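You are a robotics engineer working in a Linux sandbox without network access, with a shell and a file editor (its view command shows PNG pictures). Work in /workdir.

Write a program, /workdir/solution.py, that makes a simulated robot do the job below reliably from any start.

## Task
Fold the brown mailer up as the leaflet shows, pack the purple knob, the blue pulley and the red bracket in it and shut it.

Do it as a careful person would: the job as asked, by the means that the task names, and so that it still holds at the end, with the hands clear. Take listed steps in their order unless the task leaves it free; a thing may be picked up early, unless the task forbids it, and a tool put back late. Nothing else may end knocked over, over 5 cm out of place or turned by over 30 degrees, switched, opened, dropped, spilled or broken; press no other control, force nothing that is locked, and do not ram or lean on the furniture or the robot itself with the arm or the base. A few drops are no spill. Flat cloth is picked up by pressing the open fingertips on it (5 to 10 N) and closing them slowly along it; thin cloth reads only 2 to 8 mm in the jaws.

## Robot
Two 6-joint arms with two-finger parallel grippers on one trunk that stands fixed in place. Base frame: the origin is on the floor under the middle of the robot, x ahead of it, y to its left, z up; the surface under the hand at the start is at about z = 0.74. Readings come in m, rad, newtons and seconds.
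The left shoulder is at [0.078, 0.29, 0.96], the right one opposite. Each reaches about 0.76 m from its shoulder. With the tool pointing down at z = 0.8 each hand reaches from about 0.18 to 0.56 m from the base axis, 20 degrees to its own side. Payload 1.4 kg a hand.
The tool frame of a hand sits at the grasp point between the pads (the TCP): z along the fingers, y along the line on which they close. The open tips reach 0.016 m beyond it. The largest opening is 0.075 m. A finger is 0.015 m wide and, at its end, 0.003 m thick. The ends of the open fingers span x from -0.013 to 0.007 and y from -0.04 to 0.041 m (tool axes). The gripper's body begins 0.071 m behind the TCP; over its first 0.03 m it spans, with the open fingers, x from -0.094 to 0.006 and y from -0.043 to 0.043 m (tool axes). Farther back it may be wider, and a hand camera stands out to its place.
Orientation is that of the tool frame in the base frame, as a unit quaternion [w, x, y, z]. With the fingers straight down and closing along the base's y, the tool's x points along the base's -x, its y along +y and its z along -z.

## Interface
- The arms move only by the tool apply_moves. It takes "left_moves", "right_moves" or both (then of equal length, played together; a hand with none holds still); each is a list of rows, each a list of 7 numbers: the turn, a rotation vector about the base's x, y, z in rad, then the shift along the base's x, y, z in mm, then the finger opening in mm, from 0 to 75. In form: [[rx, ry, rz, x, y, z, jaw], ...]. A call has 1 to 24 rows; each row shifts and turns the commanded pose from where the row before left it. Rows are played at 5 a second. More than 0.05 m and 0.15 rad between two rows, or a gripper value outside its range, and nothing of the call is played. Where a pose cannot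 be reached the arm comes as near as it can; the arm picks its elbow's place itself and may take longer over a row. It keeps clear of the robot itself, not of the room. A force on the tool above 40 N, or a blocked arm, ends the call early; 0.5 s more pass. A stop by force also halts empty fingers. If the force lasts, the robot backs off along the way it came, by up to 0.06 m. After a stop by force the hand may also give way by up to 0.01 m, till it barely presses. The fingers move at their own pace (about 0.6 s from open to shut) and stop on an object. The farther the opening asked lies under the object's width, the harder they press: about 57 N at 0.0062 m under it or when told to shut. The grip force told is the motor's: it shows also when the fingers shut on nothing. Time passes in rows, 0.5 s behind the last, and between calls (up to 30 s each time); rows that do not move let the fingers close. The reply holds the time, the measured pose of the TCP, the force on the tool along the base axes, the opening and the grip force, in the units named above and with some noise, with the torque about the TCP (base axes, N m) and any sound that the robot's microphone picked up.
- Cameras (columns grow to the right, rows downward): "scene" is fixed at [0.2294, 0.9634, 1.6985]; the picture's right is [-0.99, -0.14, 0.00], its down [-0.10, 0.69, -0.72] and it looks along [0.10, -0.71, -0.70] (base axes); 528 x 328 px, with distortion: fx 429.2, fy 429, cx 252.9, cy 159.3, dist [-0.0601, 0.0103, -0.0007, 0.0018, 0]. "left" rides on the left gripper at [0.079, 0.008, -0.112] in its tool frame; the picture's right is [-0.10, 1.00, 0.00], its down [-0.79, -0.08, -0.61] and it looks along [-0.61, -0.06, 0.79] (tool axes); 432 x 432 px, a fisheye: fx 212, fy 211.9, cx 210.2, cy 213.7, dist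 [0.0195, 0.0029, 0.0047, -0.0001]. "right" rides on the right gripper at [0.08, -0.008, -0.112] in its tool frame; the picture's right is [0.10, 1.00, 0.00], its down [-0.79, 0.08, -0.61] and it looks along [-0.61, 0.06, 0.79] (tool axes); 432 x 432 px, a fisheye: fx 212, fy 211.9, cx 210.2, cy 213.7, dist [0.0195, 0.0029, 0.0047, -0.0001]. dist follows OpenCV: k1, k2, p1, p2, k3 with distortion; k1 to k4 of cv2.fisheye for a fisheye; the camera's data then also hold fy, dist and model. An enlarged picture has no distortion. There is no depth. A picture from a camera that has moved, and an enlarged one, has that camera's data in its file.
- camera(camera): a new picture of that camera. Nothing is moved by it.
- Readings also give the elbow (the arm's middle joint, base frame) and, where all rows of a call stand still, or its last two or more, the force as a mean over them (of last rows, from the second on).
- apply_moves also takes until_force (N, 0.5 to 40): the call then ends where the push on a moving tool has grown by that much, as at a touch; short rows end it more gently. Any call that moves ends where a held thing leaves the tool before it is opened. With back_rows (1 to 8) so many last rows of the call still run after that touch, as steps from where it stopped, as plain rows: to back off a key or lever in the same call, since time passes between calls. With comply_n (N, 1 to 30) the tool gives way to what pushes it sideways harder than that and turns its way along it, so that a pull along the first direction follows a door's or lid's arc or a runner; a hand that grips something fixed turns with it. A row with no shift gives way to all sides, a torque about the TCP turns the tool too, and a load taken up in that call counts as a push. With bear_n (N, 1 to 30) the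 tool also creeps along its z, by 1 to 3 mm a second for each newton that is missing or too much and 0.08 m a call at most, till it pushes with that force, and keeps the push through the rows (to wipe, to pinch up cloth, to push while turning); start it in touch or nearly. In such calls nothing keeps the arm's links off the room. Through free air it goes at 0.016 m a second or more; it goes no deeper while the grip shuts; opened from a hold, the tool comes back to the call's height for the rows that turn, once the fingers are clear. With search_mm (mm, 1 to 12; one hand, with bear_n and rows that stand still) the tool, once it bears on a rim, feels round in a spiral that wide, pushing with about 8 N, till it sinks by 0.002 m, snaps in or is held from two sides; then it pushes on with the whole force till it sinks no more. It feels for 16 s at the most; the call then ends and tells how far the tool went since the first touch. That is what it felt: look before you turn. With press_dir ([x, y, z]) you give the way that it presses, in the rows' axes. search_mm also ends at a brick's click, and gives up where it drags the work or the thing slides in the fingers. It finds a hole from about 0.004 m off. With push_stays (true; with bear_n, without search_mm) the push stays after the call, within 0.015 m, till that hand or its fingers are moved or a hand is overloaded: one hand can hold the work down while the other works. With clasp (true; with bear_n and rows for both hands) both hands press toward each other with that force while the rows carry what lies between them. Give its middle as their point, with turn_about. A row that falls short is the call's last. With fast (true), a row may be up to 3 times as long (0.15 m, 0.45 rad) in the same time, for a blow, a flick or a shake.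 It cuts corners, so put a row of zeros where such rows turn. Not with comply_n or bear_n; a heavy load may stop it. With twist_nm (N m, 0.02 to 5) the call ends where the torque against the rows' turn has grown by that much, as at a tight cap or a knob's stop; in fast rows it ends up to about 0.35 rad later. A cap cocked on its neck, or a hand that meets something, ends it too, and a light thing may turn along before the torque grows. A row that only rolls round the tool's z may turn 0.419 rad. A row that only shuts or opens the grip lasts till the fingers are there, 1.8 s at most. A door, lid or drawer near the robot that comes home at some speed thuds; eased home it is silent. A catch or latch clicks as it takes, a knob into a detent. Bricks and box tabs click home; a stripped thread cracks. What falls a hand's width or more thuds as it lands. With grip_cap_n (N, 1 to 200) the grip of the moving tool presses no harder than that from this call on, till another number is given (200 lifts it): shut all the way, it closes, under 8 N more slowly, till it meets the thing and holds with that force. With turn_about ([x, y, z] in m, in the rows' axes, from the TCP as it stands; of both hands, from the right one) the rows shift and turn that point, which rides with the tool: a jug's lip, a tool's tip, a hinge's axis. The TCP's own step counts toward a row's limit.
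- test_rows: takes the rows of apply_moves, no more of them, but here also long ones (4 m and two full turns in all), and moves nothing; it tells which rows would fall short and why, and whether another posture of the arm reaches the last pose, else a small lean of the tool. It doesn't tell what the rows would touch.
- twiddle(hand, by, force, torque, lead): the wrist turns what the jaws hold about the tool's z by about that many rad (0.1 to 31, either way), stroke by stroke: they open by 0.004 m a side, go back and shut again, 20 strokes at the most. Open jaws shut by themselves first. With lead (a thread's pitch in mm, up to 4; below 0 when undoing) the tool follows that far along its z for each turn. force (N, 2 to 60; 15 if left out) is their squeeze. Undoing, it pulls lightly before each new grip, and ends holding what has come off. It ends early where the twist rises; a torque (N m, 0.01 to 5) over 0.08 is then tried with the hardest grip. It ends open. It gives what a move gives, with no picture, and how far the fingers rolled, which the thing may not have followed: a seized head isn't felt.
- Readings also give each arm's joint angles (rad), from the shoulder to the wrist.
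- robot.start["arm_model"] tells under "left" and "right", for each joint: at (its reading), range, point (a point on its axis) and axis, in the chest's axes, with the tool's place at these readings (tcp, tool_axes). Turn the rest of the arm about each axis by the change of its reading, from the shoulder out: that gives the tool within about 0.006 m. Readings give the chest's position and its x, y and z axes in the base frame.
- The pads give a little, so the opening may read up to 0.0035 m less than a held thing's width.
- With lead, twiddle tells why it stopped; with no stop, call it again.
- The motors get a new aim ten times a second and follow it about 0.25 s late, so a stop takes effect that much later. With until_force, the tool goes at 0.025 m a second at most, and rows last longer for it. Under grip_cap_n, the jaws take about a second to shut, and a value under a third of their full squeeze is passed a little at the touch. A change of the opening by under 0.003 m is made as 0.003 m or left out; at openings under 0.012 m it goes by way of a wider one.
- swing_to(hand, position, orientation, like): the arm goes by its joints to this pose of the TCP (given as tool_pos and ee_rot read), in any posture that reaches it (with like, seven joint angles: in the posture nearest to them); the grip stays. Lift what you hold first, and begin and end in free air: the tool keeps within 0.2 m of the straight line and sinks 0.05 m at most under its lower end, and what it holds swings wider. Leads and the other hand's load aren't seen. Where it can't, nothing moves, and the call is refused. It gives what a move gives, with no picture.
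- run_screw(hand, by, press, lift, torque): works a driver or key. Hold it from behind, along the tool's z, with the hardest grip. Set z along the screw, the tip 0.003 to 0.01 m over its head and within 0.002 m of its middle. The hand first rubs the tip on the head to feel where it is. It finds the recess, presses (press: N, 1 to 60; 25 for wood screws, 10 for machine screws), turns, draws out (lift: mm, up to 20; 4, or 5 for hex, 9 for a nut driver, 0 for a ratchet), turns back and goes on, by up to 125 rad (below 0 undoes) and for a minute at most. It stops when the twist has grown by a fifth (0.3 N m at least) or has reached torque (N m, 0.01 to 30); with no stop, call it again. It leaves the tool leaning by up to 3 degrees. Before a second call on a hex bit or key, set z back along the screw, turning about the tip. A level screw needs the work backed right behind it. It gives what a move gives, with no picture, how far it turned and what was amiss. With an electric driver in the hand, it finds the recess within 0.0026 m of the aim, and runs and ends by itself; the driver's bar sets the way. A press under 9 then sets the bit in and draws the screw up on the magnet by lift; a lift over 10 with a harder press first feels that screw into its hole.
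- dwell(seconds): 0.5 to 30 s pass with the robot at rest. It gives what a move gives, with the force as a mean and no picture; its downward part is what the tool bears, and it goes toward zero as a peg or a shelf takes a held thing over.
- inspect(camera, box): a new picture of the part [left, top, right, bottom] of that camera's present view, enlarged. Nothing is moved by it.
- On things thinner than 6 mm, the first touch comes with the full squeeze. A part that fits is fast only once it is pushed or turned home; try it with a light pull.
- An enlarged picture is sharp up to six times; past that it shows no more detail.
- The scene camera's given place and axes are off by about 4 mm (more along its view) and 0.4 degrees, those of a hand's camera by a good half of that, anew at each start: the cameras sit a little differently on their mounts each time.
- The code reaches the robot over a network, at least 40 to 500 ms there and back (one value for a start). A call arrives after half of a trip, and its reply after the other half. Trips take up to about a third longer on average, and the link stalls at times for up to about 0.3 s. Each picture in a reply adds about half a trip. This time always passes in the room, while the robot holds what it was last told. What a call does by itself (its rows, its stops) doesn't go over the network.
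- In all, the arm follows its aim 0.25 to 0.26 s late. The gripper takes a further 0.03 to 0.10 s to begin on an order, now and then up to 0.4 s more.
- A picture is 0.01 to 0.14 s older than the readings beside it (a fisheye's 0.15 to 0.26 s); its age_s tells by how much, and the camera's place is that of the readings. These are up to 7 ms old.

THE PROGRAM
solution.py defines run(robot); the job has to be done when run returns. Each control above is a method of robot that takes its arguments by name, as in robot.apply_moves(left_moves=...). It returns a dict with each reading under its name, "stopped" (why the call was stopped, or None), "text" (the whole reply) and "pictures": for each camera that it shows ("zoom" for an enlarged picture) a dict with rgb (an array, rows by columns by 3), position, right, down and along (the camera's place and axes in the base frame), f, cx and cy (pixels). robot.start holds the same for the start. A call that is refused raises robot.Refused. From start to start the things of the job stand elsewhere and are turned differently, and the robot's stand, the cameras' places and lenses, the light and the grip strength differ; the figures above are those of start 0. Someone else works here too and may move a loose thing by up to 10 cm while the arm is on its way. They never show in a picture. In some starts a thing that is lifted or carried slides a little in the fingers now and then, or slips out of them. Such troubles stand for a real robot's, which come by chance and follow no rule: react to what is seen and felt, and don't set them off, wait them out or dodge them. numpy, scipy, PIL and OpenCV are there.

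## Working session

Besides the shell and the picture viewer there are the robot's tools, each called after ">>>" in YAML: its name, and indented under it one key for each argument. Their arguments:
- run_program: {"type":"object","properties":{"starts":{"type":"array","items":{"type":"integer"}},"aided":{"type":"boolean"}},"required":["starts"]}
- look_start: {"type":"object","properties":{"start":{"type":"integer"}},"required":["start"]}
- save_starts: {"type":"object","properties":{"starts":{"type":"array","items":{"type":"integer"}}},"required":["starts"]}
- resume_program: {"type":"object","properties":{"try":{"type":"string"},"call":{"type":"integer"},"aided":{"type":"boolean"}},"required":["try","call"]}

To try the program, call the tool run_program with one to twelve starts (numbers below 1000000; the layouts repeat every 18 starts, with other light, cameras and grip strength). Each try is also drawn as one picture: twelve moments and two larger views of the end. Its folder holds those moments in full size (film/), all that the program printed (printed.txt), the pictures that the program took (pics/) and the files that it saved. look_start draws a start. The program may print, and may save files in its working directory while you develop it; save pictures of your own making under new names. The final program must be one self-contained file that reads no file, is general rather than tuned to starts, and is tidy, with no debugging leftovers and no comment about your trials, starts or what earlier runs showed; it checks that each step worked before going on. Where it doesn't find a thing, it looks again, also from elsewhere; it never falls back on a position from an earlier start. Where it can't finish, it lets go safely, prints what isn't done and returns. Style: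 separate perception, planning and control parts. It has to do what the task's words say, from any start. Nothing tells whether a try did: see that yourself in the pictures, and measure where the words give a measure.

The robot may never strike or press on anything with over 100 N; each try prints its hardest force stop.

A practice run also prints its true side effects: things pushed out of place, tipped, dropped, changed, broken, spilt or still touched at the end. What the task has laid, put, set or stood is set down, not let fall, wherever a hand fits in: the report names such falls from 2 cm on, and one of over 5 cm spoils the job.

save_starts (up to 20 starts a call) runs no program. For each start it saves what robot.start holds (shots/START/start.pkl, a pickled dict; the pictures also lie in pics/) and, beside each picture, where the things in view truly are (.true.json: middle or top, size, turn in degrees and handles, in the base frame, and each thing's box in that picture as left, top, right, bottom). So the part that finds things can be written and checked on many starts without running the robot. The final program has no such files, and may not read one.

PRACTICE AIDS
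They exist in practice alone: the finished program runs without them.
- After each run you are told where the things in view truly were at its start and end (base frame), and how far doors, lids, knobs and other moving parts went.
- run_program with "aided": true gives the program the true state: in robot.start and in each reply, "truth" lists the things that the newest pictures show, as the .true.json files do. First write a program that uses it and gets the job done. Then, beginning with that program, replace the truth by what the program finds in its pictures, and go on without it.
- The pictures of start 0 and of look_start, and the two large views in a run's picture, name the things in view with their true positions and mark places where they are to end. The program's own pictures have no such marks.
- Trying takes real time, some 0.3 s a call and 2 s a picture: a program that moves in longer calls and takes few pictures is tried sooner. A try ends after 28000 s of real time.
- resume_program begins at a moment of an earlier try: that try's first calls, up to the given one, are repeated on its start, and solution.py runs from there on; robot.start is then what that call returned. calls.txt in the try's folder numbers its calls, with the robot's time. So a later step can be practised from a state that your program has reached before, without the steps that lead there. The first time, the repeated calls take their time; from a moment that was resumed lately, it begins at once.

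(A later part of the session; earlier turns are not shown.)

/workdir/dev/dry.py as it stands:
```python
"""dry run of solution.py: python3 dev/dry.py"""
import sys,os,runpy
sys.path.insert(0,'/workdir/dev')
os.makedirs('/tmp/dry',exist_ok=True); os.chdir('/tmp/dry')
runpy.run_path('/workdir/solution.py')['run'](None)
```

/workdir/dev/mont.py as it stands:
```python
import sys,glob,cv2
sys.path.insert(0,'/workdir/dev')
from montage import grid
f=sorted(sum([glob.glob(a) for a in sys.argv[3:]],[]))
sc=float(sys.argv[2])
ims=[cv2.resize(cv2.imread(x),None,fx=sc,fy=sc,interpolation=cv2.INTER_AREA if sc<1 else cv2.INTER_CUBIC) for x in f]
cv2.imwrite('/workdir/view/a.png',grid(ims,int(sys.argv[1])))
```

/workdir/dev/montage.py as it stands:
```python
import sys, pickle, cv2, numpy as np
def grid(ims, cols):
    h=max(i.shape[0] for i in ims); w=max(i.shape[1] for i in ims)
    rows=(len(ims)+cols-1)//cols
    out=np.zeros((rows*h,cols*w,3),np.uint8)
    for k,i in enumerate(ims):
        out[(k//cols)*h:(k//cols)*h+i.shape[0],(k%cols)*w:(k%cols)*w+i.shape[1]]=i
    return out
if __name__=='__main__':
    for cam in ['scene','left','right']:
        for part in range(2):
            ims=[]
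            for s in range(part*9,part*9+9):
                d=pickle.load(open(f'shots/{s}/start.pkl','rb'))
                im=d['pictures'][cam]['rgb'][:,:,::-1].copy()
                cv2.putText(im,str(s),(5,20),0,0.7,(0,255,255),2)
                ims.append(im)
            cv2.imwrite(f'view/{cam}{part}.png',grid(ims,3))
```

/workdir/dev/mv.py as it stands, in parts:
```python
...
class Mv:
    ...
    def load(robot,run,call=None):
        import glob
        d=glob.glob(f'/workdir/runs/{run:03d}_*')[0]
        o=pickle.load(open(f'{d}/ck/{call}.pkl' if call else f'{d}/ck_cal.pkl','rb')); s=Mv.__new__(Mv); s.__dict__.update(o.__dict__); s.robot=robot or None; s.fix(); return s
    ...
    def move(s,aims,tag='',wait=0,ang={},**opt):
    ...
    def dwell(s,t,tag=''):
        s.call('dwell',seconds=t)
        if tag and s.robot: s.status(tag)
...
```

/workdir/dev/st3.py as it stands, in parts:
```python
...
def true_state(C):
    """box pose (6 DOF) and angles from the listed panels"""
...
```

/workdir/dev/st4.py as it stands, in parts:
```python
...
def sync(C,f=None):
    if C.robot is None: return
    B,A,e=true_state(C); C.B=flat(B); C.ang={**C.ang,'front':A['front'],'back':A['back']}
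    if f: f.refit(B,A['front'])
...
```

```bash
cd /workdir; R=$(ls -d runs/*|tail -1); cat $R/log.txt | cut -c1-200 | grep -v '^ \[\|^right_\|^chest\|^left joints'; python3 dev/mont.py 4 1.0 "$R/s_*.png"
```

```text
[48 t72] 138 l:e(-3,-3,3) F(1,-0,5) w2.2 r:e(-3,1,-1) F(-7,-1,-0) lid=-2 wingL=0 back=135 box(-2,-1,0) 
[50 t75] land r:e(8,-1,-3) F(2,1,2) r(-0,-2,0)  box(-2,-1,0) 
[52 t77] crease r:e(29,-2,-6) F(5,1,3) r(-0,-7,-0) l:e(1,-4,11) F(-0,3,9) r(-0,-2,-1) w2.2 back=139 lid=6 bearL=-5 wingL=-5 bearR=-5 box(-3,-1,0) 
[53 t87] held  back=141 lid=3 bearL=-11 bearR=-11 box(-4,-1,0) 
[55 t90] off r:e(-0,-2,0) F(-3,0,-1) l:e(-2,-5,4) F(-1,-0,5) w2.2 lid=-2 bearL=-7 wingL=0 bearR=-7 back=138 box(-5,-5,-1) 
[56 t93] 90 l:e(-0,-2,2) F(-5,-1,1) w2.2 r:e(2,1,0) F(0,-1,-0) back=88 lid=0 bearL=-1 wingL=3 box(-5,1,-2) 
[56 t93] refit 182.5 3.9 [-1. -1.  2.]
[57 t96] tilt l:e(0,3,-6) F(4,1,1) w2.2 back=69 wingL=0 box(9,24,24) tilt10
[57 t96] air 7.835857023791781 [[  0.993  -0.117   0.013  12.129]
[58 t100] pre r:e(-3,2,-6) F(1,1,3)  box(0,-1,0) tilt10
[60 t102] fork r:e(1,-1,-2) F(-3,1,1)  box(0,-1,0) tilt10
[62 t105] pinch r:e(4,0,6) F(0,1,-0) w2.5 front=7 wingL=-2 back=82 box(9,-3,1) tilt31
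[62 t105] front grip [-94.1  52.8   0.7] [0.9 1.2 0.2]
[63 t110] down l:e(-0,-1,0) F(3,0,2) w2.2 r:e(2,2,1) F(0,-1,3) w2.5 front=90 back=79 wingL=3 bearR=-1 box(-15,-29,-24) 
[65 t111] press r:e(2,1,0) F(-2,-1,9) w2.5  box(0,2,0) 
[67 t113] free l:e(1,1,2) F(-5,-2,0)  box(0,2,0) 
[67 t113] front grip [-94.1  52.8   2.3] [-0.1  0.3 -0.1]
[69 t115] placed r:e(1,1,0) F(-2,0,11) w2.5  box(0,2,0) 
[72 t116] front grip [-94.   53.3   2.2] [-0.6  0.3  0.1]
[74 t122] f0 l:e(-2,2,-2) F(-1,2,2) front=85 box(-0,-0,0) 
[76 t125] f100 l:e(-5,1,-2) F(0,1,1) fearL=98 box(3,-2,-2) 
[78 t129] fover l:e(-5,2,-2) F(2,2,0) fearL=165 box(3,-2,-2) 
[80 t131] foff l:e(1,-1,0) F(-1,-1,-3) fearL=92 box(3,-2,-2) 
[82 t134] b0 l:e(-2,-0,-1) F(-2,1,1)  box(3,-2,-2) 
[84 t140] b100 l:e(4,-5,5) F(3,-1,-1) back=77 bearL=102 box(3,-2,-2) 
[86 t144] bover l:e(6,-1,4) F(0,1,-0) back=72 bearL=151 box(3,-2,-2) 
[88 t146] boff l:e(-2,0,-1) F(2,-2,-2) bearL=84 box(3,-2,-2) 
[90 t151] n0 l:e(-3,-1,-4) F(6,-1,-0)  box(-0,-0,-0) 
[92 t154] nudge l:e(-3,-1,-2) F(4,2,-2) back=92 lid=4 wingL=17 box(-0,-0,-0) 
[94 t156] noff l:e(-0,1,1) F(-3,-1,1) back=82 wingL=10 box(-0,-0,-0) 
[95 t159] lift l:e(-4,-3,-1) F(0,0,1) r:e(4,2,2) F(-0,-1,-1) w2.5 front=60 back=75 box(-0,1,-0) tilt25
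[96 t160] under l:e(-3,-1,-0) F(3,1,-0)  box(-0,1,-0) tilt25
[98 t162] down l:e(-5,2,-3) F(3,2,-3) r:e(2,1,0) F(0,0,14) w2.5 front=85 outerL=17 topL=8 innerL=7 box(3,1,-0) 
[100 t166] up l:e(-0,-1,2) F(2,2,-2) bearL=88 outerL=84 box(3,1,-0) 
[103 t169] t68 l:e(-3,-3,0) F(0,-0,4) r:e(3,0,0) F(-3,-0,12) w2.5 front=89 bearL=95 outerL=88 topL=62 innerL=14 box(3,1,-0) 
[105 t171] t90 l:e(-3,-3,-0) F(-4,3,4) bearL=98 outerL=90 topL=55 innerL=41 box(3,1,-0) 
[108 t173] i32 l:e(-2,2,4) F(-3,3,5) bearL=94 topL=41 innerL=82 box(4,1,-0) 
[110 t175] i62 l:e(-1,-0,13) F(-3,5,9) w32.2 bearL=90 topL=33 innerL=108 box(4,1,-0) 
[113 t179] shut l:e(1,-1,19) F(-3,0,12) w16.1 back=79 topL=44 innerL=119 box(4,1,-0) 
[113 t179] t_grip_force: 54.9
[116 t181] open l:e(3,-6,9) F(-0,-1,3) innerL=108 box(4,1,-0) 
```

View /workdir/view/a.png

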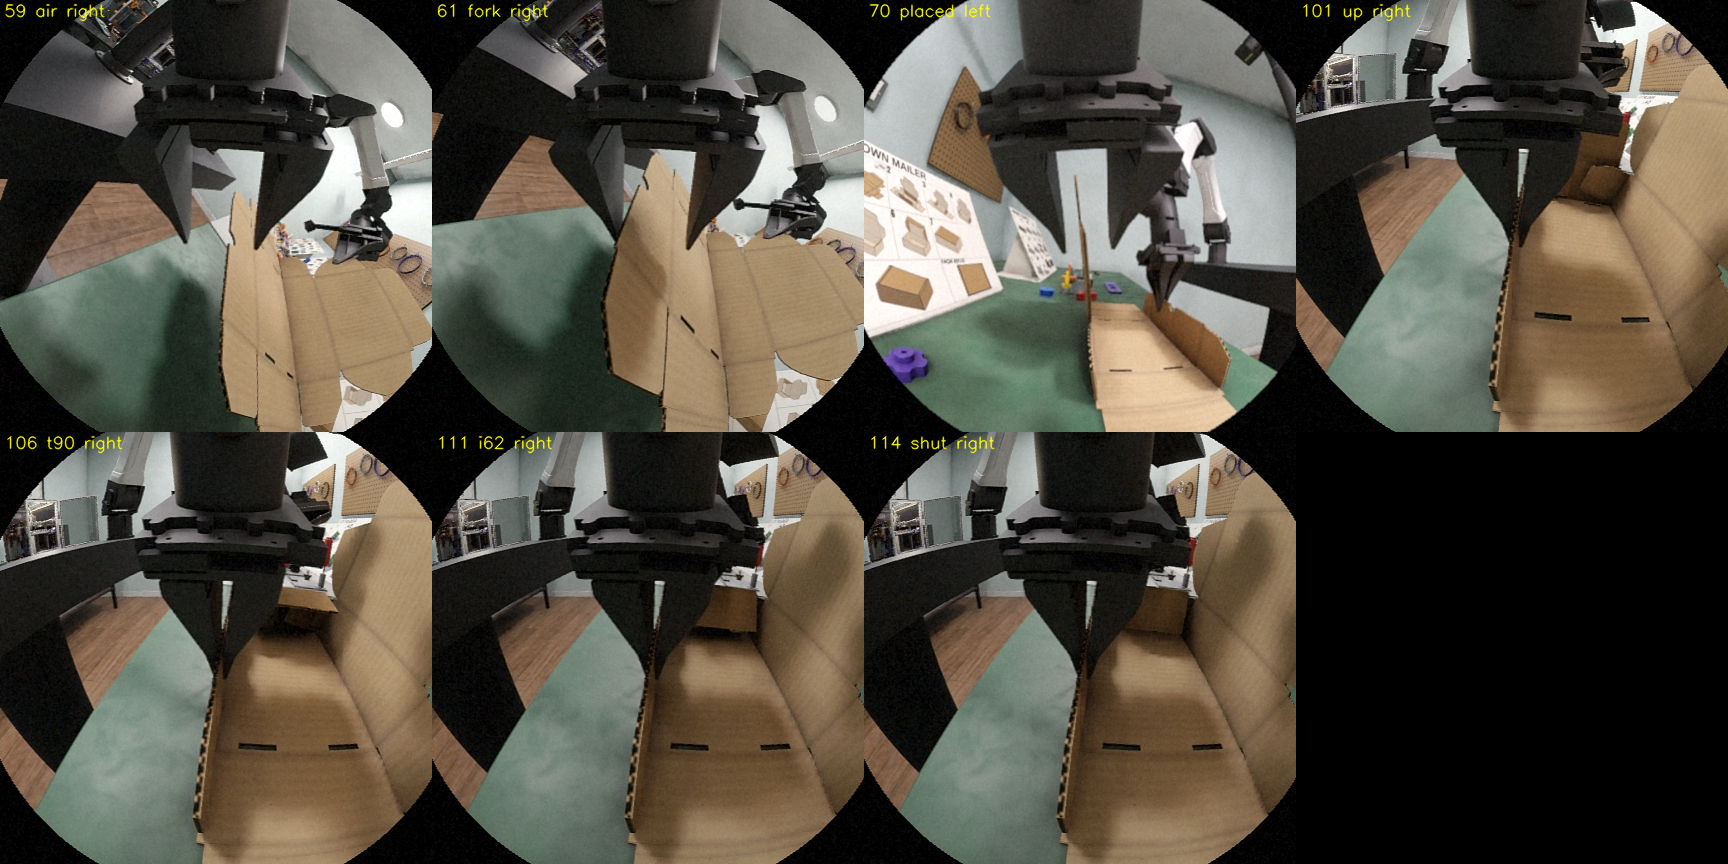

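```bash
cd /workdir; cat > solution.py <<'E'
import sys; sys.path.insert(0,'/workdir/dev')
from st4 import *
def full(C,tag):
    if C.robot: B,a,e=true_state(C); C.log(tag,{k:round(a[k],1) for k in('front','back','bearL','fearL','outerL','topL','innerL')},[l for l in C.r['text'].split('\n') if 'click' in l or 'sound' in l])
def run(robot):
    C=Mv.load(robot,43,116); sync(C); h='left'; p=at(C,h,lean=(-19,0))
    E=lambda J,z=22,F=0:p((-24,101-max(J,9.4)/2-(0 if J else 1),z),jaw=J,push=(0,0,-F),step=8)
    for i in range(4):
        C.move({h:[E(44,30)]},'o',wait=2); full(C,'open')
        C.move({h:[E(20,26),E(0,24,4)]},'c',wait=3); full(C,'shut'); C.dwell(3); full(C,'held')
    C.move({h:[E(30,24)]},'o',wait=2); full(C,'open')
E
python3 dev/dry.py | sed 's/r.f.\/front:[-0-9@]* *//' | head -3
```

```text
o n5 hh.j5:9@2
c n6 hh.j5:15@0
o n5 hh.j5:9@2
```

>>> resume_program:
  try: "043_start13"
  call: 116
  aided: true

```text
start 13: the program ran to its end; ended at 216 s after 22 calls; force stops 0; side effects: mailer front is still touched; mailer left side is still touched; mailer left inner is still touched; picture: runs/044_start13/film.png
truly, at the start (base frame, m): brown mailer middle [0.369, -0.002, 0.741], turned -97.0 degrees; purple knob middle [0.638, 0.151, 0.75], turned -125.0 degrees; brown mailer inside top [0.373, -0.003, 0.743], turned -97.0 degrees; blue pulley middle [0.572, -0.274, 0.75], turned 41.0 degrees; red bracket middle [0.464, -0.272, 0.75], turned 70.0 degrees; brown mailer left front ear middle [0.296, 0.13, 0.741], turned to -0.0 degrees (shut 90.0, open 0.0); brown mailer front wall middle [0.28, 0.009, 0.741], turned to 0.0 degrees (shut 90.0, open 0.0); bearing plate middle [0.37, -0.47, 0.744], turned -90.0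 degrees; brown mailer left outer wall middle [0.385, 0.124, 0.741], turned to 0.0 degrees (shut 90.0, open 0.0); brown mailer left wall top middle [0.389, 0.157, 0.741], turned to 0.0 degrees (shut 90.0, open 0.0); brown mailer left inner wall middle [0.393, 0.188, 0.741], turned to 0.0 degrees (shut 90.0, open 0.0); spacer tube middle [0.456, -0.502, 0.763], turned -90.0 degrees; spacer tube middle [0.456, -0.45, 0.763], turned -90.0 degrees; brown mailer left back ear middle [0.473, 0.108, 0.741], turned to 0.0 degrees (shut 90.0, open 0.0); brown mailer right front ear middle [0.266, -0.113, 0.741], turned to -0.0 degrees (shut 90.0, open 0.0); brown mailer back wall middle [0.459, -0.013, 0.741], turned to -0.0 degrees (shut 90.0, open 0.0)
truly, at the end (base frame, m): brown mailer middle [0.402, -0.02, 0.741], turned -91.0 degrees; purple knob middle [0.638, 0.151, 0.75], turned -125.0 degrees; brown mailer inside top [0.406, -0.02, 0.743], turned -91.0 degrees; blue pulley middle [0.572, -0.274, 0.75], turned 41.0 degrees; red bracket middle [0.464, -0.272, 0.75], turned 70.0 degrees; brown mailer left front ear middle [0.369, 0.076, 0.769], turned to 90.0 degrees (shut 90.0, open 0.0); brown mailer left inner wall middle [0.403, 0.062, 0.779], turned to 107.9 degrees (shut 90.0, open 0.0); brown mailer left outer wall middle [0.403, 0.079, 0.771], turned to 88.6 degrees (shut 90.0, open 0.0); brown mailer left wall top middle [0.403, 0.078, 0.802], turned to 45.3 degrees (shut 90.0, open 0.0); brown mailer front wall middle [0.34, -0.019, 0.77], turned to 89.5 degrees (shut 90.0, open 0.0); brown mailer right front ear middle [0.338, -0.141, 0.769], turned to 0.5 degrees (shut 90.0, open 0.0); brown mailer left back ear middle [0.441, 0.075, 0.773], turned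 to 89.3 degrees (shut 90.0, open 0.0); brown mailer right outer wall middle [0.4, -0.147, 0.742], turned to 0.7 degrees (shut 90.0, open 0.0); brown mailer right wall top middle [0.399, -0.179, 0.742], turned to -0.0 degrees (shut 90.0, open 0.0); brown mailer back wall middle [0.467, -0.021, 0.77], turned to 82.5 degrees (shut 90.0, open 0.0); brown mailer left lid wing middle [0.476, 0.087, 0.86], turned to 10.1 degrees (shut 90.0, open 0.0)
truly, parts that move: brown mailer left front ear turns from 90 (shut) to 0 (open) degrees: -0 at the start, -0 to 165.1 on the way, 90 at the end; brown mailer front wall turns from 90 (shut) to 0 (open) degrees: 0 at the start, 0 to 89.8 on the way, 89.5 at the end; brown mailer left outer wall turns from 90 (shut) to 0 (open) degrees: 0 at the start, 0 to 90.5 on the way, 88.6 at the end; brown mailer left wall top turns from 90 (shut) to 0 (open) degrees: 0 at the start, 0 to 62.2 on the way, 45.3 at the end; brown mailer left inner wall turns from 90 (shut) to 0 (open) degrees: 0 at the start, 0 to 123.5 on the way, 107.9 at the end; brown mailer left back ear turns from 90 (shut) to 0 (open) degrees: 0 at the start, -10.6 to 150.9 on the way, 89.3 at the end; brown mailer right front ear turns from 90 (shut) to 0 (open) degrees: -0 at the start, -0 to 0.5 on the way, 0.5 at the end; brown mailer back wall turns from 90 (shut) to 0 (open) degrees: -0 at the start, -0 to 141.1 on the way, 82.5 at the end
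```

```bash
cd /workdir; ls dev; cat solution.py; cat runs/044*/log.txt
```

```text
__pycache__
armov.py
body.py
cal1.py
cal2.py
ctl.py
dry.py
fast.py
geo.py
grip.py
mont.py
montage.py
mv.py
opt.py
ov.py
plot.py
pnp.py
rect0.py
st2.py
st3.py
st4.py
steps.py
topv.py
tri.py
import sys; sys.path.insert(0,'/workdir/dev')
from st4 import *
def full(C,tag):
    if C.robot: B,a,e=true_state(C); C.log(tag,{k:round(a[k],1) for k in('front','back','bearL','fearL','outerL','topL','innerL')},[l for l in C.r['text'].split('\n') if 'click' in l or 'sound' in l])
def run(robot):
    C=Mv.load(robot,43,116); sync(C); h='left'; p=at(C,h,lean=(-19,0))
    E=lambda J,z=22,F=0:p((-24,101-max(J,9.4)/2-(0 if J else 1),z),jaw=J,push=(0,0,-F),step=8)
    for i in range(4):
        C.move({h:[E(44,30)]},'o',wait=2); full(C,'open')
        C.move({h:[E(20,26),E(0,24,4)]},'c',wait=3); full(C,'shut'); C.dwell(3); full(C,'held')
    C.move({h:[E(30,24)]},'o',wait=2); full(C,'open')
[118 t183] o l:e(0,1,4) F(-1,3,0) outerL=87 innerL=94 box(0,0,0) 
[118 t183] open {'front': 89.3, 'back': 80.3, 'bearL': 88.9, 'fearL': 90.9, 'outerL': 87.2, 'topL': 42.6, 'innerL': 93.6} []
[120 t186] c l:e(0,1,7) F(-1,-1,4) w8.1 back=81 fearL=90 outerL=90 topL=55 innerL=124 box(0,0,0) 
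[120 t186] shut {'front': 89.3, 'back': 81.4, 'bearL': 90.0, 'fearL': 90.0, 'outerL': 90.5, 'topL': 55.3, 'innerL': 123.5} []
[121 t190] held {'front': 89.3, 'back': 82.2, 'bearL': 90.0, 'fearL': 89.9, 'outerL': 90.5, 'topL': 56.8, 'innerL': 122.5} []
[123 t192] o l:e(-0,1,-1) F(-1,2,0) outerL=87 topL=41 innerL=99 box(0,0,0) 
[123 t192] open {'front': 89.3, 'back': 82.2, 'bearL': 89.0, 'fearL': 90.0, 'outerL': 87.2, 'topL': 41.1, 'innerL': 98.9} []
[125 t194] c l:e(-0,1,2) F(1,-2,3) w8.1 outerL=90 topL=56 innerL=124 box(0,-1,0) 
[125 t194] shut {'front': 89.4, 'back': 82.2, 'bearL': 90.0, 'fearL': 89.9, 'outerL': 90.5, 'topL': 55.8, 'innerL': 123.5} []
[126 t198] held {'front': 89.4, 'back': 82.3, 'bearL': 90.0, 'fearL': 89.9, 'outerL': 90.5, 'topL': 56.3, 'innerL': 123.0} []
[128 t200] o l:e(-0,1,-0) F(-1,1,0) outerL=87 topL=41 innerL=98 box(0,0,0) 
[128 t200] open {'front': 89.4, 'back': 82.3, 'bearL': 89.0, 'fearL': 90.0, 'outerL': 87.1, 'topL': 41.1, 'innerL': 97.9} []
[130 t202] c l:e(0,1,2) F(1,-1,3) w8.1 outerL=90 topL=56 innerL=123 box(0,-1,0) 
[130 t202] shut {'front': 89.4, 'back': 82.3, 'bearL': 90.0, 'fearL': 89.9, 'outerL': 90.5, 'topL': 56.0, 'innerL': 123.3} []
[131 t206] held {'front': 89.4, 'back': 82.4, 'bearL': 90.0, 'fearL': 89.9, 'outerL': 90.5, 'topL': 57.0, 'innerL': 122.4} []
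[133 t208] o l:e(-1,1,0) F(-1,2,0) outerL=87 topL=41 innerL=98 box(0,-1,0) 
[133 t208] open {'front': 89.5, 'back': 82.4, 'bearL': 89.0, 'fearL': 90.0, 'outerL': 87.1, 'topL': 40.8, 'innerL': 98.4} []
[135 t211] c l:e(-1,1,-0) F(0,-0,4) w8.1 outerL=90 topL=56 innerL=123 box(0,-1,0) 
[135 t211] shut {'front': 89.5, 'back': 82.4, 'bearL': 90.0, 'fearL': 89.9, 'outerL': 90.5, 'topL': 55.9, 'innerL': 123.4} []
[136 t214] held {'front': 89.5, 'back': 82.5, 'bearL': 90.0, 'fearL': 89.9, 'outerL': 90.5, 'topL': 57.1, 'innerL': 122.3} []
[138 t216] o l:e(-1,-0,1) F(-3,3,0) topL=45 innerL=108 box(0,-1,0) 
[138 t216] open {'front': 89.5, 'back': 82.5, 'bearL': 89.3, 'fearL': 90.0, 'outerL': 88.6, 'topL': 45.3, 'innerL': 107.9} []
```

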